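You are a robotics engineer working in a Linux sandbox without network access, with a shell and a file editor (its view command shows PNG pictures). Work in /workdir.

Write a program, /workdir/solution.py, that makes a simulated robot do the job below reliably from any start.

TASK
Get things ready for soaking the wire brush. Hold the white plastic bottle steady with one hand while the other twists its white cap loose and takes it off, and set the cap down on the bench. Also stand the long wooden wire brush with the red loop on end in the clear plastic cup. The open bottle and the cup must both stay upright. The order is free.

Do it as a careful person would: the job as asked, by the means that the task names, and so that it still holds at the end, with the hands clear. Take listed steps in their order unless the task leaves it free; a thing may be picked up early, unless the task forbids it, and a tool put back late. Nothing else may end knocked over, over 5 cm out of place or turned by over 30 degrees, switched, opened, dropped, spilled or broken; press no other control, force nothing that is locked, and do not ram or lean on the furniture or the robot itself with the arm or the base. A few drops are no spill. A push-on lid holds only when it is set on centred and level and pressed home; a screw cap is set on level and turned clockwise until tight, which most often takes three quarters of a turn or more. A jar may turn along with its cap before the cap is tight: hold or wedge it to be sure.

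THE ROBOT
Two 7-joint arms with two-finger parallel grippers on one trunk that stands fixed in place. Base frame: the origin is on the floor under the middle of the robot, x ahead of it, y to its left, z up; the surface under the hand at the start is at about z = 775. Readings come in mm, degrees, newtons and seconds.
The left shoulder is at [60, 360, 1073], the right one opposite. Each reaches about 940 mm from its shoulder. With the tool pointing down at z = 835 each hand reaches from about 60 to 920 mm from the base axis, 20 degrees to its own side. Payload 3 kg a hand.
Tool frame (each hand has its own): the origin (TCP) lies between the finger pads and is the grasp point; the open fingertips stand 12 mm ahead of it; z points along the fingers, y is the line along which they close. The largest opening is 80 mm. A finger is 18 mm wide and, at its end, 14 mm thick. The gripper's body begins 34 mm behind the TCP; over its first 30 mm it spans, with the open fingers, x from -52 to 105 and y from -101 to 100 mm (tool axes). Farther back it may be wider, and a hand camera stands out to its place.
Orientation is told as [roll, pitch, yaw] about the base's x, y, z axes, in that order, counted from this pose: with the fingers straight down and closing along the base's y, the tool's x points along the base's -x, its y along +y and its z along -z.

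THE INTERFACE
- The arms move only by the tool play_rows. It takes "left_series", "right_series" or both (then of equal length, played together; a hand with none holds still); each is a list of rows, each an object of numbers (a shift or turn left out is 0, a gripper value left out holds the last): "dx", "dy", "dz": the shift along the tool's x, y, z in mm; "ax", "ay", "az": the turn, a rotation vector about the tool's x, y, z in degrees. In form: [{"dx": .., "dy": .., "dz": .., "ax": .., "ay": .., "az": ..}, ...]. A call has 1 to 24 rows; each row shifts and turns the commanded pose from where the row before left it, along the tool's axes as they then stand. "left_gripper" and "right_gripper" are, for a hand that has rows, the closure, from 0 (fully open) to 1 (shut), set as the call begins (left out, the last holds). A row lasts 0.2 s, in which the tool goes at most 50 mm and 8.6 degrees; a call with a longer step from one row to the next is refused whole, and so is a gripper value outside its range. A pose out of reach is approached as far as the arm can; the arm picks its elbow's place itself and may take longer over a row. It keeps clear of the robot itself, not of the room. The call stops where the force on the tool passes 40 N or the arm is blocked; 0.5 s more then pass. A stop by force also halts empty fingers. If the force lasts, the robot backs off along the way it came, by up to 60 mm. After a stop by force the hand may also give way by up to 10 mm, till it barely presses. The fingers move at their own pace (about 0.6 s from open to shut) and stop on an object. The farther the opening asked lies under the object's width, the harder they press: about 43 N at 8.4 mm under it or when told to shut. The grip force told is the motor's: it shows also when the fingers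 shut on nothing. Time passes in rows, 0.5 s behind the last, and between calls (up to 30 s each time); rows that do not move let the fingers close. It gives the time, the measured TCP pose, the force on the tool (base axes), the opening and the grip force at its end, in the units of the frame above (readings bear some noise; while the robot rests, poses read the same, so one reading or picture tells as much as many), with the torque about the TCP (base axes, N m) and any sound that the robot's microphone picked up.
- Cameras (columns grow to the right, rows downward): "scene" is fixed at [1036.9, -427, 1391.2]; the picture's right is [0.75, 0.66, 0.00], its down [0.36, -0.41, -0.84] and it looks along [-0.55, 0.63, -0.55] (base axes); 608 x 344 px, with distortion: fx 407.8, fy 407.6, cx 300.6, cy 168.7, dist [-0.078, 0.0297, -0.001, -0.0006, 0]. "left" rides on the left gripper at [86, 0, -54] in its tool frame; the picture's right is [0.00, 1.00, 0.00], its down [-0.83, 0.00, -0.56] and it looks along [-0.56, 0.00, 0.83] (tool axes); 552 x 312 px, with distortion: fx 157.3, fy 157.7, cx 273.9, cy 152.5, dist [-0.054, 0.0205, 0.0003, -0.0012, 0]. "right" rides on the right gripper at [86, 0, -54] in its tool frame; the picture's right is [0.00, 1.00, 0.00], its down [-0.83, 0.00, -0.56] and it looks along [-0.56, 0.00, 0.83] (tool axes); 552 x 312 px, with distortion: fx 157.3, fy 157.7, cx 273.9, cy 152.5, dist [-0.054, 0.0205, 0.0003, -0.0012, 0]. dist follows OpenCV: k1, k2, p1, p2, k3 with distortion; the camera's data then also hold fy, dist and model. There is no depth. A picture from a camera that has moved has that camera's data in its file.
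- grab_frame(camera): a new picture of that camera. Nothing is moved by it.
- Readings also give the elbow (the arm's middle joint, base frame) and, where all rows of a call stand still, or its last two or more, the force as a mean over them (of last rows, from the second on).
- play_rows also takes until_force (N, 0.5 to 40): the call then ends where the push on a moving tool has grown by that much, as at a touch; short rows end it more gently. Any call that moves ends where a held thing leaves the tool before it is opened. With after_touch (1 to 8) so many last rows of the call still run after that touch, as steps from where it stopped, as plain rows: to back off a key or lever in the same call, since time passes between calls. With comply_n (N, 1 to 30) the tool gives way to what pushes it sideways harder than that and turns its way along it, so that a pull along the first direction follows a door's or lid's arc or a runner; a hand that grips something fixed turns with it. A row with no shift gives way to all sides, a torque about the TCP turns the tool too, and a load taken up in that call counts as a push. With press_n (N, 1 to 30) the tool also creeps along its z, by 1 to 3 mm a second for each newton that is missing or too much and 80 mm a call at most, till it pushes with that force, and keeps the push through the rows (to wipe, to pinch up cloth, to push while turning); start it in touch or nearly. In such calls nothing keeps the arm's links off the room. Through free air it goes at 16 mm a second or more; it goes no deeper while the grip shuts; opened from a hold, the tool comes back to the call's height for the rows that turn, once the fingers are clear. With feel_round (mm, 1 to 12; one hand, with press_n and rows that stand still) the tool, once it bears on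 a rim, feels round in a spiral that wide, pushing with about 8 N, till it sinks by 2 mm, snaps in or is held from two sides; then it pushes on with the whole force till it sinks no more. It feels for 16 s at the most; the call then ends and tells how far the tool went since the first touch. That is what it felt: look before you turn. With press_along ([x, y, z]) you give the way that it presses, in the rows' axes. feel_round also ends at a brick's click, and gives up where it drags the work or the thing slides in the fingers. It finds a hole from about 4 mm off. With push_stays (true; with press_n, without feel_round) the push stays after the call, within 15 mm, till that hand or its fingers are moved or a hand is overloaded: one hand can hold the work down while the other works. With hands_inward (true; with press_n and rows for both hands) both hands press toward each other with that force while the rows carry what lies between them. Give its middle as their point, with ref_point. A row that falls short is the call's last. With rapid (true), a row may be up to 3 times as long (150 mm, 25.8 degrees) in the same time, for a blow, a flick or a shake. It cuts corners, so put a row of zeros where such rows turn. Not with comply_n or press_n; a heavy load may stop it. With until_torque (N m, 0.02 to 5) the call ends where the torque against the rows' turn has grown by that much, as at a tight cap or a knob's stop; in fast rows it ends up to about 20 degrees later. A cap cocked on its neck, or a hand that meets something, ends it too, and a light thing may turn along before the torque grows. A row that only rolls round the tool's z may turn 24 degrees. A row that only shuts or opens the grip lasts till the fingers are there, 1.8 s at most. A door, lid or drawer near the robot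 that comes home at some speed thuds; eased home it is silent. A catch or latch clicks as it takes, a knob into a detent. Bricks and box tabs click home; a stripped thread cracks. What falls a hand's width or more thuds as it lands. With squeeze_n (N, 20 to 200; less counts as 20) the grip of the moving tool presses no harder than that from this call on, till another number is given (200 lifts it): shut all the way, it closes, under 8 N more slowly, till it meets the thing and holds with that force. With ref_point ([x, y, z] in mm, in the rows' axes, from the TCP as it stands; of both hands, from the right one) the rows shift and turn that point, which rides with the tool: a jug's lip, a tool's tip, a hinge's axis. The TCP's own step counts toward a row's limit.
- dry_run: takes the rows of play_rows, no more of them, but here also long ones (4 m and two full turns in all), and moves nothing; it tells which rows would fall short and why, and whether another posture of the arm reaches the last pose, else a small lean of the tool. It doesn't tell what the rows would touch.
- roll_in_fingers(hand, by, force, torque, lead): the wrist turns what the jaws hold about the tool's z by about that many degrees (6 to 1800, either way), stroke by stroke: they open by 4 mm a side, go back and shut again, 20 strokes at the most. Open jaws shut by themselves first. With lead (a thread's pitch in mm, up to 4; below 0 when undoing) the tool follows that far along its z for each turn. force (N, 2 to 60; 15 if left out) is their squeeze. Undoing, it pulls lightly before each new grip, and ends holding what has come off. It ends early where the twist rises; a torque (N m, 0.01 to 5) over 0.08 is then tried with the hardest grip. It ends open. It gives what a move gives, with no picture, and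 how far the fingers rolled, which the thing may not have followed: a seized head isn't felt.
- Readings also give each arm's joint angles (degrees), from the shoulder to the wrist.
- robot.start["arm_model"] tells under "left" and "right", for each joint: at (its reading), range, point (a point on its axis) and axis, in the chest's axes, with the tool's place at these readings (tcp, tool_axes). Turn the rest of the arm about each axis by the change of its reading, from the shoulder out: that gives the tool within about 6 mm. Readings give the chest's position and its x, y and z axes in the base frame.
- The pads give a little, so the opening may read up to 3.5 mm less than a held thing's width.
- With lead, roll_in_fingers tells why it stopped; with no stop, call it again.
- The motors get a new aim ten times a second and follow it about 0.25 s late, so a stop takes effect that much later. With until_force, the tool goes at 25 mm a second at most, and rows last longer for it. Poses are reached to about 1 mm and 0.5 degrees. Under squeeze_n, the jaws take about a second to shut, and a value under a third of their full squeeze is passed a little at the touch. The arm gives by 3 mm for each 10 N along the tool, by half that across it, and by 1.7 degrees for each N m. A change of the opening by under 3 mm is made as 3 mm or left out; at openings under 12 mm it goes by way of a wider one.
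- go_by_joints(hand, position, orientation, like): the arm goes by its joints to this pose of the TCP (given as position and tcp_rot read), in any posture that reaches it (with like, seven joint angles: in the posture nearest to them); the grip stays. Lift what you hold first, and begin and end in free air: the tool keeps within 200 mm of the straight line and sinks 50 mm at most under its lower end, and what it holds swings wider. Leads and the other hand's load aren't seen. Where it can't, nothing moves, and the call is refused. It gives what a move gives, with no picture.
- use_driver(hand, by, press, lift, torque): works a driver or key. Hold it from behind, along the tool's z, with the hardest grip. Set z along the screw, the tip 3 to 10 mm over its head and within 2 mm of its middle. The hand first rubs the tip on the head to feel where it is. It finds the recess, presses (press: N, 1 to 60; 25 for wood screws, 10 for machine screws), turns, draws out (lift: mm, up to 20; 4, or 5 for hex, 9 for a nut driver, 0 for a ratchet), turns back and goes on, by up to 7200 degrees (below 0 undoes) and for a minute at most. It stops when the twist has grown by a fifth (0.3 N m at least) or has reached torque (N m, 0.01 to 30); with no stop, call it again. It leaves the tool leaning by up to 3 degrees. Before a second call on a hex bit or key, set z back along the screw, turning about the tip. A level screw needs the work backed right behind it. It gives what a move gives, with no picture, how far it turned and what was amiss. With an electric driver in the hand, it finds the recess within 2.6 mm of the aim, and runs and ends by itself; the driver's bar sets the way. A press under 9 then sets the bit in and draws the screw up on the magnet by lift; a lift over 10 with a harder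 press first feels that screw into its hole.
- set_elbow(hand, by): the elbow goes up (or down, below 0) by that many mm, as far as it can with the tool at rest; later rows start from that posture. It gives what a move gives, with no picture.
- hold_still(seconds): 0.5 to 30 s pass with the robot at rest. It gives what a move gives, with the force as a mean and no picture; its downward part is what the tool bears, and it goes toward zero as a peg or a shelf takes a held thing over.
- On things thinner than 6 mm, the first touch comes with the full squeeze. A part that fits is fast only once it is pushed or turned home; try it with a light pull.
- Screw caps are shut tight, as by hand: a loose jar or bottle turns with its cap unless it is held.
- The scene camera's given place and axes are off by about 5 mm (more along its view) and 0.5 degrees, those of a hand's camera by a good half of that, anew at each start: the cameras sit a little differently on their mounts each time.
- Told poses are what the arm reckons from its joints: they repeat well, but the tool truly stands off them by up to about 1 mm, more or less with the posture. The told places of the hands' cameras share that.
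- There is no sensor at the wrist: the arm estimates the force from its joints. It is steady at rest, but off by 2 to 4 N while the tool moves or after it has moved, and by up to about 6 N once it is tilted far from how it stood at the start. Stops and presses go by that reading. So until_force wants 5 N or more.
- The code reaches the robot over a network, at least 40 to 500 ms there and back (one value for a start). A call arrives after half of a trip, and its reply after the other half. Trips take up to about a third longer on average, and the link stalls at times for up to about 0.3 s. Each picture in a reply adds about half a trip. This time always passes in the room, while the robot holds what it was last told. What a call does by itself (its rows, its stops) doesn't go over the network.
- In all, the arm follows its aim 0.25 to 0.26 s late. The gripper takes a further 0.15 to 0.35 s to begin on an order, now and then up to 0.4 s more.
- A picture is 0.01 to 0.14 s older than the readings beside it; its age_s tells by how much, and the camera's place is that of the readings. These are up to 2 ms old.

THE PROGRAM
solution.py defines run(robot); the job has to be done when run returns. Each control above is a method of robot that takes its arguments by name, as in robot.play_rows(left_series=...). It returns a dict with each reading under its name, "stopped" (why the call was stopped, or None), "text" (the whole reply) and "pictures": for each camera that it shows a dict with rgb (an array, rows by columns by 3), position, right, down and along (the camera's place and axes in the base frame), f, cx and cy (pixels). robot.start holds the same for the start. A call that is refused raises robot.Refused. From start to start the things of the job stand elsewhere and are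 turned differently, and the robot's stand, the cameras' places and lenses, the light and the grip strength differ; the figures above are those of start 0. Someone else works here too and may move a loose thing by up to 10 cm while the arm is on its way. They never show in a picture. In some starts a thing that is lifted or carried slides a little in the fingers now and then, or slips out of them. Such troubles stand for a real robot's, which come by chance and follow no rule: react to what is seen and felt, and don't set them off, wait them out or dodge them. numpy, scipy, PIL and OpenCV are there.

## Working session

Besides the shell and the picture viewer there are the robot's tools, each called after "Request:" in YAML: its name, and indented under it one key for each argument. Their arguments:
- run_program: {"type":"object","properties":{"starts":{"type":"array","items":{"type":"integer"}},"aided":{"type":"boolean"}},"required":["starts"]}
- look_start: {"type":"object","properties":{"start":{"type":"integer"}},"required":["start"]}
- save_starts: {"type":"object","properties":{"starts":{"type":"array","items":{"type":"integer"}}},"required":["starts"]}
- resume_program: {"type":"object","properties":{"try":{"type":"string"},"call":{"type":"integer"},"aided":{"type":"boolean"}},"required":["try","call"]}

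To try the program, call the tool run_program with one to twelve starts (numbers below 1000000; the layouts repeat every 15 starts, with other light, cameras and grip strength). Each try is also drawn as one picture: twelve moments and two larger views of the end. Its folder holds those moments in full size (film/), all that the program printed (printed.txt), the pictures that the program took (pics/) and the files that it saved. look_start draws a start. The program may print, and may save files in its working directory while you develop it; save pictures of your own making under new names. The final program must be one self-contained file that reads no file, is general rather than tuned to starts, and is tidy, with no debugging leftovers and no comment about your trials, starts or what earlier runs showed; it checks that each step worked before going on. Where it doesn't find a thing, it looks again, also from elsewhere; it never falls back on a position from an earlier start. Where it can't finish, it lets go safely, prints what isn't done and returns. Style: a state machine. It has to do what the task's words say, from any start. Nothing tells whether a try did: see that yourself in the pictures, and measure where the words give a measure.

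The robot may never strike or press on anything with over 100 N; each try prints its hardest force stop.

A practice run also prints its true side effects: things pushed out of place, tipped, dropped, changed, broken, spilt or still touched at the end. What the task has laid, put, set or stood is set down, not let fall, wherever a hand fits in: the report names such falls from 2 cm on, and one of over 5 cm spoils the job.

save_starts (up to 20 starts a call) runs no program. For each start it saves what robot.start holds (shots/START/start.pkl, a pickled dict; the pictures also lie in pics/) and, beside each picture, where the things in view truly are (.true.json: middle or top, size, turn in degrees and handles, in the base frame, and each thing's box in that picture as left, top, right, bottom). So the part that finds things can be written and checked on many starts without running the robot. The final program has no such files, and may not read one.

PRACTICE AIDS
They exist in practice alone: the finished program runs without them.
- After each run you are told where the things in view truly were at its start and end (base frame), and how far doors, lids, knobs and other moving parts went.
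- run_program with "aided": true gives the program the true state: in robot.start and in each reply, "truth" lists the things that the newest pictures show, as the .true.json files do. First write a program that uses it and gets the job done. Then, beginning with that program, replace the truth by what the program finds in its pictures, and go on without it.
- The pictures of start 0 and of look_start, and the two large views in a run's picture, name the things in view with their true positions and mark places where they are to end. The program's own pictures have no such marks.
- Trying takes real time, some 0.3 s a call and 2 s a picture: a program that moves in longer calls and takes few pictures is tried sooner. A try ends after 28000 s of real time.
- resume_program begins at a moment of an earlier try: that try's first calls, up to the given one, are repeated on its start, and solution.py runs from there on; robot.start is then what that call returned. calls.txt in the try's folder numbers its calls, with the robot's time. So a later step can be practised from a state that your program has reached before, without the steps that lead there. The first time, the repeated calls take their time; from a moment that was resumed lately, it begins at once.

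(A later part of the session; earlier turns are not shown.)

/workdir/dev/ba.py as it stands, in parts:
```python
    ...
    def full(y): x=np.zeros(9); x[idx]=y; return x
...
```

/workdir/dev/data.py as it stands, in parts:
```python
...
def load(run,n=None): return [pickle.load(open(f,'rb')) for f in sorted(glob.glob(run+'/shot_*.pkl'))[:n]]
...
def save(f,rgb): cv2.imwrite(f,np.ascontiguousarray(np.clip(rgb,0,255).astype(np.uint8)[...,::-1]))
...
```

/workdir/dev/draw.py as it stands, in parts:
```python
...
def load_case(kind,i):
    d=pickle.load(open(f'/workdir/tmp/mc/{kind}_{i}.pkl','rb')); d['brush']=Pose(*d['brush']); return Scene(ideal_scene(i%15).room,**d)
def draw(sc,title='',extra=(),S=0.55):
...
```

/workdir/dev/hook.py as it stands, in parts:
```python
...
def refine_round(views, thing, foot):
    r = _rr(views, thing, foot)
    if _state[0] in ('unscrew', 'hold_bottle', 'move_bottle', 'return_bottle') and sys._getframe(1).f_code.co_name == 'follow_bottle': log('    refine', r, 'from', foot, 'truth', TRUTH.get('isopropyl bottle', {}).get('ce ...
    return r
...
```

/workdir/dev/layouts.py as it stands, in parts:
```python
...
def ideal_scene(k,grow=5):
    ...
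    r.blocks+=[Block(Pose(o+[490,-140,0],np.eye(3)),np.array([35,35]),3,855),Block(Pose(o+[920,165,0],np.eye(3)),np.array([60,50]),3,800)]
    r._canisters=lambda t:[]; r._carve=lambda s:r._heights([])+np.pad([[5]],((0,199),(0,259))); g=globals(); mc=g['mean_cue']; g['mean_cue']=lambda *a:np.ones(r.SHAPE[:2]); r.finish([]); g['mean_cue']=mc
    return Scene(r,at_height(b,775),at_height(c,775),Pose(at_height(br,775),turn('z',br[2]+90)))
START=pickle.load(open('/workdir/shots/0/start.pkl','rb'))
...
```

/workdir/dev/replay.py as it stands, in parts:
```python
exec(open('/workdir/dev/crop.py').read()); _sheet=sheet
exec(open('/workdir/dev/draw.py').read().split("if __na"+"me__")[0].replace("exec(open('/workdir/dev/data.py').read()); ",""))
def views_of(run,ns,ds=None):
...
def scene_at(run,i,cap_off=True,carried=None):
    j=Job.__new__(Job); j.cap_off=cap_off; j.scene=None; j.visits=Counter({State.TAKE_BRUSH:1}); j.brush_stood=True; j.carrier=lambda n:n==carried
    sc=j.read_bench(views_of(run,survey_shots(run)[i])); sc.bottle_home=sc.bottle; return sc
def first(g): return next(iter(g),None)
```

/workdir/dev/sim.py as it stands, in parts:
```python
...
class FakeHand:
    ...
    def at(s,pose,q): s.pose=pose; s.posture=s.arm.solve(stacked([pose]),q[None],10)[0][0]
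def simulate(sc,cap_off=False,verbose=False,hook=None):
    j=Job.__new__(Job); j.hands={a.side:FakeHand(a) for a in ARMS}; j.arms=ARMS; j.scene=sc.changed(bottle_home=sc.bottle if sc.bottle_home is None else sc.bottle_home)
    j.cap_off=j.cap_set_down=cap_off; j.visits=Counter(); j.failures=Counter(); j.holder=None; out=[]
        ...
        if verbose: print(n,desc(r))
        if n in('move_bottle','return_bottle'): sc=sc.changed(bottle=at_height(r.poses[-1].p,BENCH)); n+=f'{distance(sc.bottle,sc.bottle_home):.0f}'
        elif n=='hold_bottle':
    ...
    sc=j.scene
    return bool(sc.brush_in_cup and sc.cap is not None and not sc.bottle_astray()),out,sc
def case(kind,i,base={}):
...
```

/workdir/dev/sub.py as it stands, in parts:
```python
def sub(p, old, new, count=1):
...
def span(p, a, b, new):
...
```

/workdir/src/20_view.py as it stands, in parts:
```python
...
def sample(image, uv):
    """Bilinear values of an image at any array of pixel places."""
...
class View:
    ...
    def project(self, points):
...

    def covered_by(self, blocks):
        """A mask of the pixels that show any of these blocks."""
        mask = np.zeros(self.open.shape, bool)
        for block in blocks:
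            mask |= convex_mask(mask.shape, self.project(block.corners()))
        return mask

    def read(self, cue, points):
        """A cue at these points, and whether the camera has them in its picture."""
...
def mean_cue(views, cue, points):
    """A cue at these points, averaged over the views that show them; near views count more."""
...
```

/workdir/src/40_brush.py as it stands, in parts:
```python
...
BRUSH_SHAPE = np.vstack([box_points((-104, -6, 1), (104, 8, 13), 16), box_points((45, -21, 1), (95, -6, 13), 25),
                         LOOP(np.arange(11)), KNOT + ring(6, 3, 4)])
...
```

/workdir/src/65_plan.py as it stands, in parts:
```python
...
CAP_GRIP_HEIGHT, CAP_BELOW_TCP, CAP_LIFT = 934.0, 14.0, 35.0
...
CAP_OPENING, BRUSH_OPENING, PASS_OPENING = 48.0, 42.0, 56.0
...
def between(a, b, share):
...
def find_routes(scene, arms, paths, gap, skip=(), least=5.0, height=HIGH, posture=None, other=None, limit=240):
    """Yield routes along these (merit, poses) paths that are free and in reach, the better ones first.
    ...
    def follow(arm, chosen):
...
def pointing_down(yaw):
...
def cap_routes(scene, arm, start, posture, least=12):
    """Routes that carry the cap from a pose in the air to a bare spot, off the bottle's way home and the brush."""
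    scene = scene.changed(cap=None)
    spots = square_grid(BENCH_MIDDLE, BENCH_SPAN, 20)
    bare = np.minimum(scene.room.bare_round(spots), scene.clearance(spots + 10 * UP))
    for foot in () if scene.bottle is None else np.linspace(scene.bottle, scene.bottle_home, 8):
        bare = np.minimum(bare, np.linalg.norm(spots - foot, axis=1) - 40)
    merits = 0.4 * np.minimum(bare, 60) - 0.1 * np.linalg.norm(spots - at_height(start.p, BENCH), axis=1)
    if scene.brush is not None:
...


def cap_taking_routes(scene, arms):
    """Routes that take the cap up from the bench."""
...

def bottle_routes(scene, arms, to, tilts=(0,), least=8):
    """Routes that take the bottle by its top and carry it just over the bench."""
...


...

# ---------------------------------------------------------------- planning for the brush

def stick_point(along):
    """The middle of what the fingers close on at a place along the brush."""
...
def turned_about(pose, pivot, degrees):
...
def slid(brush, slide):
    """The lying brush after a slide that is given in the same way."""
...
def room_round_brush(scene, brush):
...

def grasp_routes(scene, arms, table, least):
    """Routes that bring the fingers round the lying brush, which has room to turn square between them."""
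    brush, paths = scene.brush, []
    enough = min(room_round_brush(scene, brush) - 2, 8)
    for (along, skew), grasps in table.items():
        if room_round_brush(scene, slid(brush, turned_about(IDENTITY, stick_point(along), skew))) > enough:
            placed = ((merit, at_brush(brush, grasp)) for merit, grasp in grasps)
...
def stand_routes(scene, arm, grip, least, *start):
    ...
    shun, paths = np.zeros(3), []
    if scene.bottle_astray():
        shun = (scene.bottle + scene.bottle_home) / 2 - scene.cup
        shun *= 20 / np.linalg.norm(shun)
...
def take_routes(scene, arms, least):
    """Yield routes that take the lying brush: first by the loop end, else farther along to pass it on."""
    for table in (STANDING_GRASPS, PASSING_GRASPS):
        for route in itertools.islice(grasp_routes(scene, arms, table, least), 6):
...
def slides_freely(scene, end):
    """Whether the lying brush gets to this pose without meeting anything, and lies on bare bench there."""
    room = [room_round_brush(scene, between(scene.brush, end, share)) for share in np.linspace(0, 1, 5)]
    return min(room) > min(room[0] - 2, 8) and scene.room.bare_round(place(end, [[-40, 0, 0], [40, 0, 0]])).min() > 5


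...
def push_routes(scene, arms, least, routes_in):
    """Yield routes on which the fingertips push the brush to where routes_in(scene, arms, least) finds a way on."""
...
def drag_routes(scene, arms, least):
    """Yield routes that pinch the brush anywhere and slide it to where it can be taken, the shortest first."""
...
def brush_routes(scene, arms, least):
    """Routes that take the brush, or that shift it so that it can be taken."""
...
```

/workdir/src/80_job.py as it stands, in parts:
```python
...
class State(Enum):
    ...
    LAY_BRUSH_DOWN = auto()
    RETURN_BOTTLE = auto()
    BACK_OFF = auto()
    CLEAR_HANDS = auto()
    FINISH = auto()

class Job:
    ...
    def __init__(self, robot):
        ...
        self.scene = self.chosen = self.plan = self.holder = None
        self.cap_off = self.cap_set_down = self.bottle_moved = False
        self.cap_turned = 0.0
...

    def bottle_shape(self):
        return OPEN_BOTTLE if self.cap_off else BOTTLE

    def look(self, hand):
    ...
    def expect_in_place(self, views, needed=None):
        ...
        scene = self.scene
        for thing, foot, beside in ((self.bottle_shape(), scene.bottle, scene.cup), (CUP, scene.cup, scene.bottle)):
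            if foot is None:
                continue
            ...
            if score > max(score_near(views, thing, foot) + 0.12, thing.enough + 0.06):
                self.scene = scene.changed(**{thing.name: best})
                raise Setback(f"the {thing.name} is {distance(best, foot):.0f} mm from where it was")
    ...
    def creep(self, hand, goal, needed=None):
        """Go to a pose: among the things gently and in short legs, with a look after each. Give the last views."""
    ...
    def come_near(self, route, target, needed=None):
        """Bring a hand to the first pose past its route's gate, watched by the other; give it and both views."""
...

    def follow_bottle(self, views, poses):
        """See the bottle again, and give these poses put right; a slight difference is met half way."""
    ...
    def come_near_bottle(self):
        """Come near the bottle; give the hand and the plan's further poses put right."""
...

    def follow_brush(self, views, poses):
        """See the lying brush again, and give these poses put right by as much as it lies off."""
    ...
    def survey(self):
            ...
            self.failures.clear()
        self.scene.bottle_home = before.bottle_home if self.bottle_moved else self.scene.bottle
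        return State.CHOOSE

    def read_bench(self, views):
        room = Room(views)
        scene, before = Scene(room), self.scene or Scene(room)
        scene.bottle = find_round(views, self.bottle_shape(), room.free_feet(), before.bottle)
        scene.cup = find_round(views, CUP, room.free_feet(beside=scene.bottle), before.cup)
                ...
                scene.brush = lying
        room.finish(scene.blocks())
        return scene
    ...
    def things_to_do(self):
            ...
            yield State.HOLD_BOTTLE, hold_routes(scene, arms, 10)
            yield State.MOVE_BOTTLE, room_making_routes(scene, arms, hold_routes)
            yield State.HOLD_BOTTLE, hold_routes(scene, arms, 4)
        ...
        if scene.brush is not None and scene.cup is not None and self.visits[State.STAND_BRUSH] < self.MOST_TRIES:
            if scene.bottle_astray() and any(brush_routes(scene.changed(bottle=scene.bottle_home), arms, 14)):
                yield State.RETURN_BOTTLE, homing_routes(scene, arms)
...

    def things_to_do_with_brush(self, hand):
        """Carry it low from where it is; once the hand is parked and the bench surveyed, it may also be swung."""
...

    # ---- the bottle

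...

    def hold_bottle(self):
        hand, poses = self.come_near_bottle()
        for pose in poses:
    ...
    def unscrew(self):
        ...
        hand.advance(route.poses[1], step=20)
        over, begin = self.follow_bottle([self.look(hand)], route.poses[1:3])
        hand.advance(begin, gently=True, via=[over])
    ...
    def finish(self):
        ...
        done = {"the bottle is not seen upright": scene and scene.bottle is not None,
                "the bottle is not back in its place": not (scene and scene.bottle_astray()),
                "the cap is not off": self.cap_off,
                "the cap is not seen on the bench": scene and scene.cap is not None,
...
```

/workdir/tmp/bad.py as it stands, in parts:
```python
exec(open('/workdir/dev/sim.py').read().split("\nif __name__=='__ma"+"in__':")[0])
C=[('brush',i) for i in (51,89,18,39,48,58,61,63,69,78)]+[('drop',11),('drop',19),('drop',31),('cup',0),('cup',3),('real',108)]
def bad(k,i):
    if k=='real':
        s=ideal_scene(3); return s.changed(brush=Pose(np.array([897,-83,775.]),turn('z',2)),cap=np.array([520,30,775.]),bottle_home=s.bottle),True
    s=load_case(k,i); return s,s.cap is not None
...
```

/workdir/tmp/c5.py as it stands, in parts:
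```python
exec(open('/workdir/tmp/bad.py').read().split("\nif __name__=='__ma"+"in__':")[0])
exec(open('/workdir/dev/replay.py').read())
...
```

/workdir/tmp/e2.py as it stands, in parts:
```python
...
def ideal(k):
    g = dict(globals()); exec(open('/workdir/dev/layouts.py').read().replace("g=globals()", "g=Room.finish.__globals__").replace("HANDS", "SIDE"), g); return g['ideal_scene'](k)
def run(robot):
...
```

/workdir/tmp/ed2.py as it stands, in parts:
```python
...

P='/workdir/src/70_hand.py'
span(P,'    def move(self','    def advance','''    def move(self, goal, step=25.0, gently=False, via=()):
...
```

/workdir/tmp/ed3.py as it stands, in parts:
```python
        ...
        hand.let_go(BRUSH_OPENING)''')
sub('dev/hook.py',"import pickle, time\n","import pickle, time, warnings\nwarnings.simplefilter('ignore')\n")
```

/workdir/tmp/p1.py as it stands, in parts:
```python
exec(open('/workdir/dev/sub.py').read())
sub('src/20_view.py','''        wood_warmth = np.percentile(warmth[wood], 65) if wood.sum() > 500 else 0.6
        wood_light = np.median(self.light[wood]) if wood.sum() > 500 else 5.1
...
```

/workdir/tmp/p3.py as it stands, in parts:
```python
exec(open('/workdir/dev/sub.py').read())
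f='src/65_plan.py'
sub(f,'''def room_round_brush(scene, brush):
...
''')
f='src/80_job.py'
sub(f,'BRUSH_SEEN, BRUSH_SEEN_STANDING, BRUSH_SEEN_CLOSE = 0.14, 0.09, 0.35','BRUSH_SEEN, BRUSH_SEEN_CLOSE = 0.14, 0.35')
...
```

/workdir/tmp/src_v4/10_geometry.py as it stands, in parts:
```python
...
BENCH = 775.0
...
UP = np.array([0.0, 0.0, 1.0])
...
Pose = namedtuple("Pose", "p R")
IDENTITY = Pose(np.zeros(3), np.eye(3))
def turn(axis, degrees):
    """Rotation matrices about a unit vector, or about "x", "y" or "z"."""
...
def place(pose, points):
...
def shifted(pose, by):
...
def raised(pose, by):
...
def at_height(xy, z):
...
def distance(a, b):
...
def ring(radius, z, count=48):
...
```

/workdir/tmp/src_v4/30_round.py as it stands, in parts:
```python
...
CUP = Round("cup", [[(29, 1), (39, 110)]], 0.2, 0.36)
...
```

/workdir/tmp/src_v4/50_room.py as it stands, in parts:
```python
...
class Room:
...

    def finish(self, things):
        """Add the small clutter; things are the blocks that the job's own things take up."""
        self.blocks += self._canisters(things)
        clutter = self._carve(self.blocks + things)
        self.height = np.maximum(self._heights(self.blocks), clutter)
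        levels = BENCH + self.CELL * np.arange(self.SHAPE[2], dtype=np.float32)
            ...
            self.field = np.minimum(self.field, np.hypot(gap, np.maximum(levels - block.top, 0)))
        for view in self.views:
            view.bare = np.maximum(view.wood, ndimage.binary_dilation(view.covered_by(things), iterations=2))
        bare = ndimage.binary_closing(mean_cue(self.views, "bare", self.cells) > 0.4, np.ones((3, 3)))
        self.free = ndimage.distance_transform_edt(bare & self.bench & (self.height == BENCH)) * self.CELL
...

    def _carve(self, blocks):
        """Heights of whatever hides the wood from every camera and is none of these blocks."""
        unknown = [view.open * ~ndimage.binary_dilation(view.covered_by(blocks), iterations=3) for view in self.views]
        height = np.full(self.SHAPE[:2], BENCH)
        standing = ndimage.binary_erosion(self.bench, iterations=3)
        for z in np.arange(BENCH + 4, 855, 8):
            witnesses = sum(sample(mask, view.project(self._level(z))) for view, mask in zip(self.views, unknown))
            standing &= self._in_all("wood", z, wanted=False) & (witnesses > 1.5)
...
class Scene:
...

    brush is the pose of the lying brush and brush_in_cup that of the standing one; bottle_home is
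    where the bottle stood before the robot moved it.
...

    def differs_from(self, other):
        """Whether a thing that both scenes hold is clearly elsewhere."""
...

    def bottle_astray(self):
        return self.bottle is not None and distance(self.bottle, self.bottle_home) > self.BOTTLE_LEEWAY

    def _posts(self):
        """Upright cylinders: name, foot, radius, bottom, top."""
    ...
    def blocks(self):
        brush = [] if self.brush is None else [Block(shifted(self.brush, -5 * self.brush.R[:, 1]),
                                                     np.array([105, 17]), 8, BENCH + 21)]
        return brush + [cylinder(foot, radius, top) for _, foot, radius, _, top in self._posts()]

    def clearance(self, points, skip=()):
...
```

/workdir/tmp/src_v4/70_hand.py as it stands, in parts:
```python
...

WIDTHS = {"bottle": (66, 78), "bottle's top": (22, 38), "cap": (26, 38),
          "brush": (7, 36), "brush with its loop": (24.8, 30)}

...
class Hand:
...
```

```bash
cd /workdir && cat > tmp/c8.py <<'E'
exec(open('/workdir/dev/replay.py').read())
run='runs/040_start129'
sc=scene_at(run,0); V=sc.room.views
c=at_height(sc.brush.p+[-10,40,0],783); g=square_grid(c,125,0.5); n=int(round(np.sqrt(len(g))))
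for v in V: v.R,v.G,v.B=[np.ascontiguousarray(np.exp(x)-12) for x in v.log_rgb.transpose(2,0,1)]
m=lambda k:mean_cue(V,k,g).reshape(n,n)[::-1,::-1]
im=np.dstack([m('R'),m('G'),m('B')]); h=sc.room.top(g).reshape(n,n)[::-1,::-1]
im2=im.copy(); im2[h>778]*=0.5
cl=sc.room.clearance(g*[1,1,0]+777*UP).reshape(n,n)[::-1,::-1]
im3=im.copy(); im3[(np.abs(cl-2)<.3)|(np.abs(cl-9)<.3)|(np.abs(cl-14)<.3)]=0
save('tmp/o.png',np.hstack([im,im2,im3]))
E
OMP_NUM_THREADS=1 python tmp/c8.py
```

```text
(no output)
```

View /workdir/tmp/o.png

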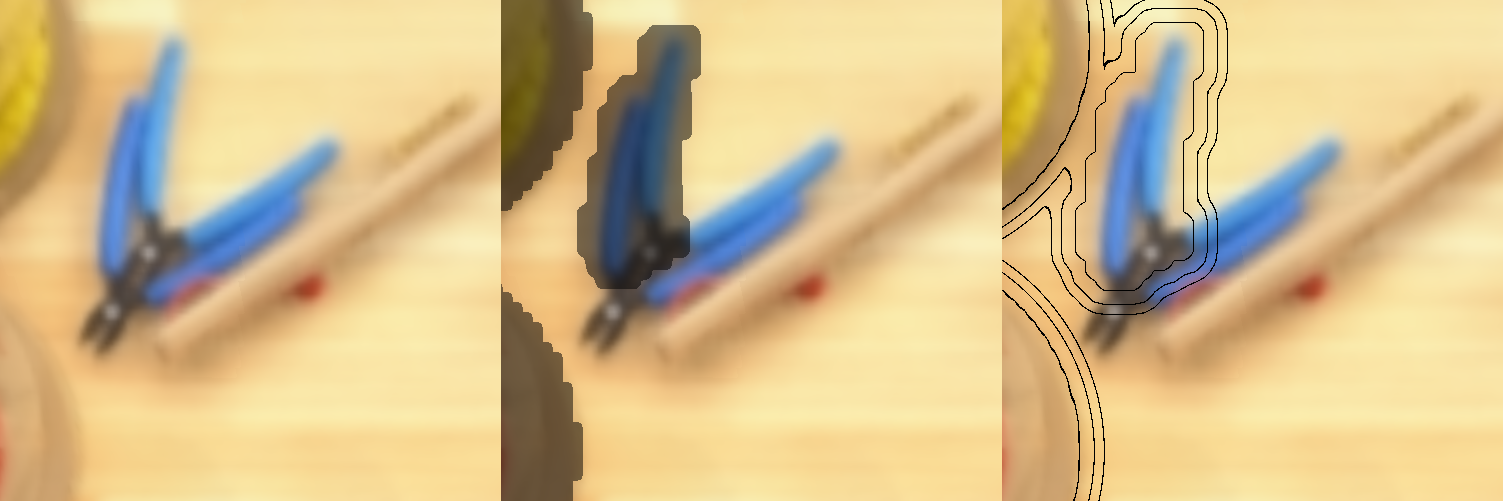

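```bash
cd /workdir && cat > tmp/p4.py <<'E'
exec(open('/workdir/dev/sub.py').read())
f='src/50_room.py'
sub(f,'''    def finish(self, things):
        """Add the small clutter; things are the blocks that the job's own things take up."""
        self.blocks += self._canisters(things)
        clutter = self._carve(self.blocks + things)
''','''    def finish(self, things, brush):
        """Add the small clutter, given the blocks that the job's round things and its lying brush take up."""
        self.blocks += self._canisters(things + brush)
        for view in self.views:
            own = view.covered_by(things, 3) | view.covered_by(brush, 3) & (view.warmth > 0.4)
            view.strange = view.open * ~(own | view.covered_by(self.blocks, 3))
            view.bare = np.maximum(view.wood, own)
        clutter = self._carve()
''')
sub(f,'''        for view in self.views:
            view.bare = np.maximum(view.wood, ndimage.binary_dilation(view.covered_by(things), iterations=2))
''','')
sub(f,'''    def _carve(self, blocks):
        """Heights of whatever hides the wood from every camera and is none of these blocks."""
        unknown = [view.open * ~ndimage.binary_dilation(view.covered_by(blocks), iterations=3) for view in self.views]
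''','''    def _carve(self):
        """Heights of whatever hides the wood from every camera and is nothing known."""
''')
sub(f,'sum(sample(mask, view.project(self._level(z))) for view, mask in zip(self.views, unknown))','sum(view.read("strange", self._level(z))[0] for view in self.views)')
sub(f,'''        brush = [] if self.brush is None else [Block(shifted(self.brush, -5 * self.brush.R[:, 1]),
                                                     np.array([105, 17]), 8, BENCH + 21)]
        return brush + [cylinder(foot, radius, top) for _, foot, radius, _, top in self._posts()]
''','''        """The blocks that the round things take up, and that of the lying brush."""
        brush = [] if self.brush is None else [Block(shifted(self.brush, -5 * self.brush.R[:, 1]),
                                                     np.array([105, 17]), 8, BENCH + 21)]
        return [cylinder(foot, radius, top) for _, foot, radius, _, top in self._posts()], brush
''')
sub('src/80_job.py','room.finish(scene.blocks())','room.finish(*scene.blocks())')
sub('src/20_view.py','''    def covered_by(self, blocks):
        """A mask of the pixels that show any of these blocks."""''','''    def covered_by(self, blocks, margin=0):
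        """A mask of the pixels that show any of these blocks, with a margin of so many pixels."""''')
sub('src/20_view.py','''self.project(block.corners()))
        return mask
''','''self.project(block.corners()))
        return ndimage.binary_dilation(mask, iterations=margin) if margin else mask
''')
f='src/65_plan.py'
sub(f,'''def grasp_routes(scene, arms, table, least):''','''def moves_freely(scene, end):
    """Whether the lying brush gets to this pose without being any more hemmed in on the way than it is."""
    shapes = np.array([place(between(scene.brush, end, share), BRUSH_SHAPE) for share in np.linspace(0, 1, 5)])
    crowding = np.maximum(8 - scene.clearance(shapes, {"brush"}), 0).sum(1)
    return crowding.max() < 1.2 * crowding[0] + 3


def grasp_routes(scene, arms, table, least):''')
sub(f,'''    enough = min(room_round_brush(scene, brush) - 2, 8)
''','')
sub(f,'if room_round_brush(scene, slid(brush, turned_about(IDENTITY, stick_point(along), skew))) > enough:','if moves_freely(scene, slid(brush, turned_about(IDENTITY, stick_point(along), skew))):')
sub(f,'''    room = [room_round_brush(scene, between(scene.brush, end, share)) for share in np.linspace(0, 1, 5)]
    return min(room) > min(room[0] - 2, 8) and scene.room.bare_round(place(end, [[-40, 0, 0], [40, 0, 0]])).min() > 5
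''','''    return moves_freely(scene, end) and scene.room.bare_round(place(end, [[-40, 0, 0], [40, 0, 0]])).min() > 5
''')
sub('dev/layouts.py','r._carve=lambda s:','r._carve=lambda :'); sub('dev/layouts.py','r.finish([])','r.finish([],[])')
E
python tmp/p4.py; OMP_NUM_THREADS=1 python tmp/c8.py; cat > tmp/c9.py <<'E'
import glob,pickle,numpy as np
for run in sorted(glob.glob('runs/03[0-8]*')):
    last={}
    for f in sorted(glob.glob(run+'/shot_*.pkl')):
        d=pickle.load(open(f,'rb'))
        for n in ('isopropyl bottle','rinse cup','brass brush'):
            t=d['truth'].get(n)
            if t is None: continue
            c=np.array(t['centre'])
            if n in last and np.linalg.norm(c-last[n][0])>25 and c[2]==last[n][0][2] and c[2]<856 and d['state']==last[n][2] and d['state']!='survey':
                print(run[5:],int(run.split('start')[1])%15,f[-13:-4],d['state'],n,last[n][0][:2],c[:2],f'd={np.linalg.norm(c-last[n][0]):.0f} turn={t["yaw"]-last[n][1]:.0f}')
            last[n]=(c,t['yaw'],d['state'])
E
python tmp/c9.py
```

```text
033_start13 13 _181_left take_brush rinse cup [707. -27.] [694. -93.] d=67 turn=0
033_start7 7 _057_left take_brush brass brush [779. -55.] [802.   5.] d=64 turn=11
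034_start105 0 _067_left take_brush brass brush [803. 104.] [787.  15.] d=90 turn=-1
034_start108 3 _105_left take_brush brass brush [879. -11.] [897. -83.] d=74 turn=-3
034_start109 4 _073_left take_brush brass brush [896.  56.] [809.  46.] d=88 turn=-1
037_start111 6 _059_left take_brush brass brush [531.  91.] [559.  39.] d=59 turn=4
037_start113 8 _059_left take_brush brass brush [823. -90.] [ 893. -119.] d=76 turn=0
038_start122 2 _075_left push_brush brass brush [ 847. -133.] [ 763. -116.] d=86 turn=0
038_start123 3 _059_left take_brush brass brush [883. -49.] [938. -91.] d=69 turn=-1
038_start134 14 _057_left drag_brush brass brush [845.  -1.] [802. -28.] d=51 turn=0
```

View /workdir/tmp/o.png

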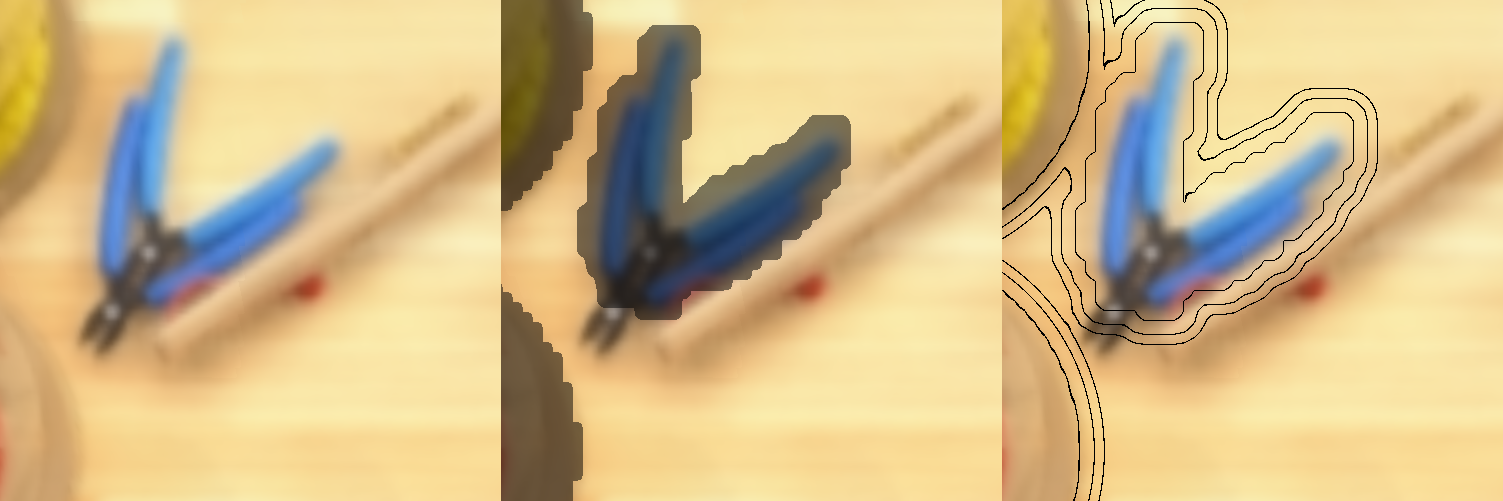

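```bash
cd /workdir && cat > tmp/p5.py <<'E'
exec(open('/workdir/dev/sub.py').read())
f='src/50_room.py'
span(f,'''    brush is the pose of the lying brush''','''    def differs_from''','''    brush is the pose of the lying brush and brush_in_cup that of the standing one; homes tells, by
    name, where a thing stood before the robot moved it.
    """

    LEEWAY = 40.0

    def __init__(self, room, homes, bottle=None, cup=None, brush=None, cap=None, brush_in_cup=None):
        self.room, self.homes = room, homes
        self.bottle, self.cup, self.brush, self.cap, self.brush_in_cup = bottle, cup, brush, cap, brush_in_cup

    def changed(self, **places):
        return Scene(**{**vars(self), **places})

''')
span(f,'''    def bottle_astray(self):''','''    def _posts''','''    def foot(self, name):
        return getattr(self, name)

    def home(self, name):
        return self.homes.get(name, self.foot(name))

    def astray(self, name):
        return self.foot(name) is not None and distance(self.foot(name), self.home(name)) > self.LEEWAY

    def moved(self, name, foot):
        return self.changed(homes={**self.homes, name: self.home(name)}, **{name: foot})

    def restored(self, name):
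        return self.moved(name, self.home(name)) if self.astray(name) else self

    def off_way_home(self, name, points):
        """How far these points are, in the plan, from the line on which a thing goes back home."""
        if self.foot(name) is None:
            return np.full(len(points), np.inf)
        return cKDTree(np.linspace(self.foot(name), self.home(name), 20)[:, :2]).query(points[:, :2])[0]

''')
f='src/65_plan.py'
sub(f,'''    bare = np.minimum(scene.room.bare_round(spots), scene.clearance(spots + 10 * UP))
    for foot in () if scene.bottle is None else np.linspace(scene.bottle, scene.bottle_home, 8):
        bare = np.minimum(bare, np.linalg.norm(spots - foot, axis=1) - 40)
''','''    bare = np.minimum.reduce([scene.room.bare_round(spots), scene.clearance(spots + 10 * UP),
                              *(scene.off_way_home(name, spots) - 40 for name in ("bottle", "cup"))])
''')
sub(f,"to a bare spot, off the bottle's way home and the brush.","to a bare spot where it is in nothing's way.")
span(f,'def bottle_routes(','# ---------------------------------------------------------------- planning for the brush','''# ---------------------------------------------------------------- planning to shift the bottle or the cup

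def top_grasps(name, yaw, tilt):
    """Tool poses, from a foot at the origin, that take the bottle by its top or the cup by the wall under its rim."""
    R = pointing_down(yaw) @ turn("y", tilt)
    if name == "bottle":
        return [Pose((CAP_GRIP_HEIGHT - 1 - BENCH) * UP, R)]
    return [Pose(100 * UP + 37.5 * out, turn(np.cross(UP, out), 5) @ R) for out in (R[:, 1], -R[:, 1])]


def shift_routes(scene, arms, name, to, tilts=(0,), least=8):
    """Routes that take the bottle or the cup from above and carry it just over the bench."""
    line = np.linspace(scene.foot(name), to, 12) + 12 * UP
    gaps = scene.clearance(line, {name})
    if scene.room.bare_round(line[-1:])[0] < 44 or gaps[-1] < 44 or gaps.min() < min(gaps[0] - 1, 44):
        return iter(())
    paths = []
    for yaw, tilt in itertools.product(range(-180, 180, 15), tilts):
        for grasp in top_grasps(name, yaw, tilt):
            take, put = shifted(grasp, scene.foot(name)), shifted(grasp, to)
            paths.append((-0.03 * abs(yaw) - 0.3 * abs(tilt), [raised(take, 70), take, put, raised(put, 70)]))
    return find_routes(scene, arms, paths, CAP_OPENING, {name}, least)


def room_making_routes(scene, arms, name, routes_in):
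    """Yield routes that carry a thing to where routes_in(scene, arms, least) finds a way on, the nearest first."""
    for radius, count, least in ((33, 12, 18), (33, 24, 14), (65, 14, 18), (100, 18, 18), (145, 24, 16), (200, 24, 14)):
        found = []
        for foot in scene.home(name) + ring(radius, 0, count):
            for route in itertools.islice(shift_routes(scene, arms, name, foot), 1):
                for next_route in itertools.islice(routes_in(scene.moved(name, foot), arms, least), 1):
                    found.append(route._replace(merit=next_route.merit))
        yield from sorted(found, key=lambda route: -route.merit)


def homing_routes(scene, arms, name):
    """Yield routes that carry a thing back to where it stood, or else near it."""
    feet = scene.home(name) + np.vstack([np.zeros(3), ring(15, 0, 8), ring(30, 0, 12)])
    for least, foot in itertools.product((14, 8, 3), feet):
        yield from shift_routes(scene, arms, name, foot, (0, -15, 15, -30, 30), least)


''')
sub(f,'''    if scene.bottle_astray():
        shun = (scene.bottle + scene.bottle_home) / 2 - scene.cup''','''    if scene.astray("bottle"):
        shun = (scene.bottle + scene.home("bottle")) / 2 - scene.cup''')
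sub(f,'''    """Yield routes that take the lying brush: first by the loop end, else farther along to pass it on."""
''','''    """Yield routes that take the lying brush, with the cup at home: by the loop end, else farther on to pass it on."""
    if scene.astray("cup") and scene.off_way_home("cup", place(scene.brush, BRUSH_SHAPE)).min() < 50:
        return
    scene = scene.restored("cup")
''')
open(f,'a').write('''

def cup_clearing_routes(scene, arms, least):
    """Yield routes that carry the cup out of the way of a hand that could then shift the brush."""
    cleared = scene.moved("cup", scene.cup - [400, 0, 0])
    shifts = [route for routes in (drag_routes(cleared, arms, least), push_routes(cleared, arms, least, take_routes),
                                   push_routes(cleared, arms, least, pinch_routes))
              for route in itertools.islice(routes, 2)]

    def shifts_in(scene, *_):
        for route in shifts:
            yield from find_routes(scene, [route.arm], [(0, route.poses[1:])], route.opening, (), least)

    yield from room_making_routes(scene, arms, "cup", shifts_in) if shifts else ()
''')
sub('src/70_hand.py','''"bottle's top": (22, 38), "cap": (26, 38),
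''','''"bottle's top": (22, 38), "cup's top": (-1, 7), "cap": (26, 38),
''')
f='src/80_job.py'
sub(f,'''    RETURN_BOTTLE = auto()
''','''    RETURN_BOTTLE = auto()
    MOVE_CUP = auto()
    RETURN_CUP = auto()
''')
sub(f,'self.cap_off = self.cap_set_down = self.bottle_moved = False','self.cap_off = self.cap_set_down = False')
sub(f,'''    def bottle_shape(self):
        return OPEN_BOTTLE if self.cap_off else BOTTLE
''','''    def shape(self, name):
        return CUP if name == "cup" else OPEN_BOTTLE if self.cap_off else BOTTLE
''')
sub(f,'''        for thing, foot, beside in ((self.bottle_shape(), scene.bottle, scene.cup), (CUP, scene.cup, scene.bottle)):
            if foot is None:''','''        for name, beside in (("bottle", scene.cup), ("cup", scene.bottle)):
            thing, foot = self.shape(name), scene.foot(name)
            if foot is None:''')
s=open(f).read().replace('thing.name','name'); open(f,'w').write(s)
span(f,'    def follow_bottle(','    def follow_brush(','''    def follow(self, name, views, poses):
        """See the bottle or the cup again, and give these poses put right; a slight difference is met half way."""
        foot = self.scene.foot(name)
        shift = refine_round(views, self.shape(name), foot)[0] - foot
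        shift = shift / 2 if np.linalg.norm(shift) < 5 else shift
        self.scene = self.scene.changed(**{name: foot + shift})
        return [shifted(pose, shift) for pose in poses]

    def approach(self, name):
        """Come near the bottle or the cup; give the hand and the plan's further poses put right."""
        hand, views = self.come_near(self.plan, self.scene.foot(name) + 90 * UP, name)
        return hand, self.follow(name, views, self.plan.poses[2:])

    def shift(self, name):
        """Carry the bottle or the cup just over the bench; it is set down wherever the way ends."""
        hand, (take, put, over) = self.approach(name)
        self.creep(hand, take, name)
        hand.shut_on(f"{name}'s top")
        self.scene = self.scene.moved(name, self.scene.foot(name) + put.p - take.p)
        try:
            for pose in (take, put):
                hand.move(raised(pose, 8), step=6)
                hand.expect_grip(f"{name}'s top")
        finally:
            hand.feel_to(Pose(at_height(hand.pose.p, take.p[2] - 3), take.R), 8)
            hand.let_go(CAP_OPENING)
            hand.way_out = [Pose(at_height(hand.pose.p, over.p[2]), over.R)]
        return State.CLEAR_HANDS

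''')
sub(f,'''        self.scene.bottle_home = before.bottle_home if self.bottle_moved else self.scene.bottle
''','')
sub(f,'''        scene, before = Scene(room), self.scene or Scene(room)
        scene.bottle = find_round(views, self.bottle_shape(),''','''        before = self.scene or Scene(room, {})
        scene = Scene(room, before.homes)
        scene.bottle = find_round(views, self.shape("bottle"),''')
sub(f,'room_making_routes(scene, arms, hold_routes)','room_making_routes(scene, arms, "bottle", hold_routes)')
span(f,'''            if scene.bottle_astray() and any(''','''    def things_to_do_with_brush''','''            if scene.astray("bottle") and any(brush_routes(scene.restored("bottle"), arms, 14)):
                yield State.RETURN_BOTTLE, homing_routes(scene, arms, "bottle")
            yield from self.ways_to_get_brush()
        for name, state in (("cup", State.RETURN_CUP), ("bottle", State.RETURN_BOTTLE)):
            if scene.astray(name):
                yield state, homing_routes(scene, arms, name)

    def ways_to_get_brush(self):
        """With room to spare first; then after putting other things of the job aside; then in a tight spot."""
        scene, arms = self.scene, self.arms
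        for least in (14, 9, 5, 2):
            if not scene.astray("cup"):
                yield State.TAKE_BRUSH, take_routes(scene, arms, least)
            elif any(take_routes(scene, arms, least)):
                yield State.RETURN_CUP, homing_routes(scene, arms, "cup")
            yield State.PUSH_BRUSH, push_routes(scene, arms, least, take_routes)
            if least < 14:
                yield State.DRAG_BRUSH, drag_routes(scene, arms, least)
                if scene.cap is not None and any(brush_routes(scene.changed(cap=None), arms, least)):
                    yield State.TAKE_CAP, cap_taking_routes(scene, arms)
                if scene.bottle is not None and any(brush_routes(scene.changed(bottle=None), arms, least)):
                    yield State.MOVE_BOTTLE, room_making_routes(scene, arms, "bottle",
                                                                lambda *at: brush_routes(*at[:2], least))
            if least < 9:
                yield State.PUSH_BRUSH, push_routes(scene, arms, least + 3, pinch_routes)
                yield State.MOVE_CUP, cup_clearing_routes(scene, arms, least + 3)

''')
span(f,'    # ---- the bottle','    def hold_bottle','''    # ---- making room

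    def move_bottle(self):
        return self.shift("bottle")

    def move_cup(self):
        return self.shift("cup")

    return_bottle, return_cup = move_bottle, move_cup

    # ---- the bottle

''')
sub(f,'hand, poses = self.come_near_bottle()','hand, poses = self.approach("bottle")')
sub(f,'self.follow_bottle([self.look(hand)]','self.follow("bottle", [self.look(hand)]')
sub(f,'''                "the bottle is not back in its place": not (scene and scene.bottle_astray()),
''','''                "the bottle is not back in its place": not (scene and scene.astray("bottle")),
                "the cup is not back in its place": not (scene and scene.astray("cup")),
''')
# dev
sub('dev/layouts.py','Scene(r,at_height','Scene(r,{},at_height')
sub('dev/replay.py',' sc.bottle_home=sc.bottle;','')
sub('dev/draw.py',"return Scene(ideal_scene(i%15).room,**d)","h=d.pop('bottle_home',None); d.setdefault('homes',{} if h is None else {'bottle':h}); return Scene(ideal_scene(i%15).room,**d)")
sub('dev/sim.py','sc.changed(bottle_home=sc.bottle if sc.bottle_home is None else sc.bottle_home)','sc')
sub('dev/sim.py',"if n in('move_bottle','return_bottle'): sc=sc.changed(bottle=at_height(r.poses[-1].p,BENCH)); n+=f'{distance(sc.bottle,sc.bottle_home):.0f}'","if n.startswith(('move_','return_')): w=n.split('_')[1]; sc=sc.moved(w,sc.foot(w)+r.poses[-2].p-r.poses[-3].p); n+=f'{distance(sc.foot(w),sc.home(w)):.0f}'")
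sub('dev/sim.py','not sc.bottle_astray()','not sc.astray("bottle") and not sc.astray("cup")')
sub('tmp/bad.py',',bottle_home=s.bottle','')
sub('dev/hook.py',"in ('unscrew', 'hold_bottle', 'move_bottle', 'return_bottle') and sys._getframe(1).f_code.co_name == 'follow_bottle'","and sys._getframe(1).f_code.co_name == 'follow'")
sub('dev/hook.py',"TRUTH.get('isopropyl bottle', {})","TRUTH.get('rinse cup' if thing is CUP else 'isopropyl bottle', {})")
E
python tmp/p5.py; grep -n "bottle_home\|bottle_routes\|bottle_shape" -r src dev tmp/plan_all.py; cat tmp/plan_all.py | cut -c1-220
```

```text
dev/draw.py:4:    d=pickle.load(open(f'/workdir/tmp/mc/{kind}_{i}.pkl','rb')); d['brush']=Pose(*d['brush']); h=d.pop('bottle_home',None); d.setdefault('homes',{} if h is None else {'bottle':h}); return Scene(ideal_scene(i%15).room,**d)
dev/offline.py:4:    j=Job(FakeRobot); vars(j).update(state); j.scene=j.read_bench(views); j.bottle_home=j.scene.bottle; return j
tmp/plan_all.py:9:    home=sc.bottle_home
tmp/plan_all.py:32:    t=time.time(); home=sc.bottle; sc=sc.changed(bottle_home=home)
exec(open('/workdir/dev/draw.py').read().split("if __na"+"me__")[0])
def first(g):
    return next(iter(g),None)
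def options(sc,home):
    j=Job.__new__(Job); j.scene=sc; j.arms=ARMS
    for n,(st,plans) in enumerate(j.ways_to_get_brush()):
        yield {'TAKE_BRUSH':'take','PUSH_BRUSH':'push','DRAG_BRUSH':'drag','TAKE_CAP':'cap','MOVE_BOTTLE':'bottle'}[st.name],n,plans
def brush_plan(sc,out):
    home=sc.bottle_home
    for step in range(5):
      t=time.time()
      for kind,n,plans in options(sc,home):
        r=first(plans)
        if r is None: continue
        T=f'#{n}[{time.time()-t:.0f}s]'
        if kind[:4]=='take':
            g=compose(inverse(r.poses[-1]),sc.brush); fl=int(g.R[0,0]<0)
            out.append(f"  {kind}@{held_at(g):.0f}f{fl}{T} {desc(r)}"); return True
        if kind=='cap':
            c=first(cap_routes(sc,r.arm,r.poses[1],r.postures[1])); out.append(f'  cap{T}')
            if not c: return False
            sc=sc.changed(cap=at_height(c.poses[-1].p,BENCH))
        elif kind=='bottle':
            to=at_height(r.poses[-1].p,BENCH); out.append(f'  bottle{distance(to,home):.0f}{T}'); sc=sc.changed(bottle=to)
        else:
            b=DBG[id(r.poses)]; at=place(inverse(sc.brush),r.poses[2].p)[0]
            out.append(f"  {kind}@{at:.0f}{T} op={r.opening} {(b.p-sc.brush.p).round()} {angle_between(b.R,sc.brush.R):.0f}deg {desc(r)}"); sc=sc.changed(brush=b)
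        break
      else:
        out.append(f"  NONE[{time.time()-t:.0f}s]"); return False
def bottle_plan(sc,out):
    t=time.time(); home=sc.bottle; sc=sc.changed(bottle_home=home)
    hold=first(hold_routes(sc,ARMS,10))
    if not hold:
        m=first(room_making_routes(sc,ARMS,hold_routes))
        if m:
            to=at_height(m.poses[-1].p,BENCH); out.append(f"  move{distance(to,home):.0f} to {to[:2]}"); sc=sc.changed(bottle=to); hold=first(hold_routes(sc,ARMS,10))
        else: hold=first(hold_routes(sc,ARMS,4)); out.append('  tight')
    if not hold: out.append('  NO-OPENING'); return sc
    tw=first(twist_routes(sc,ARMS,hold)); c=first(cap_routes(sc,tw.arm,raised(tw.poses[-1],CAP_LIFT),tw.postures[-1]))
    q=tw.arm.solve(stacked([raised(tw.poses[-1],CAP_LIFT)]),tw.postures[-1][None],10)[0][0]; e=first(exit_routes(sc,hold.arm,hold.poses[1],hold.postures[1],tw.arm.spheres(q,33)))
    out.append(f"  exit{e and (e.poses[1].p-e.poses[0].p)[:2].round()}m{e and round(e.merit)}".replace(' ',''))
    out.append(f"  hold[{time.time()-t:.0f}s] {desc(hold)} twist m={tw.merit:.0f} cap {c and c.poses[-1].p[:2]}")
    return sc.changed(cap=c and at_height(c.poses[-1].p,BENCH))
if __name__=='__main__':
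  for k in map(int,sys.argv[1:]):
    sc=ideal_scene(k); out=[f"== {k} {LAY[k]}"]; sc=bottle_plan(sc,out); brush_plan(sc,out)
    print('\n'.join(out),flush=True)
```

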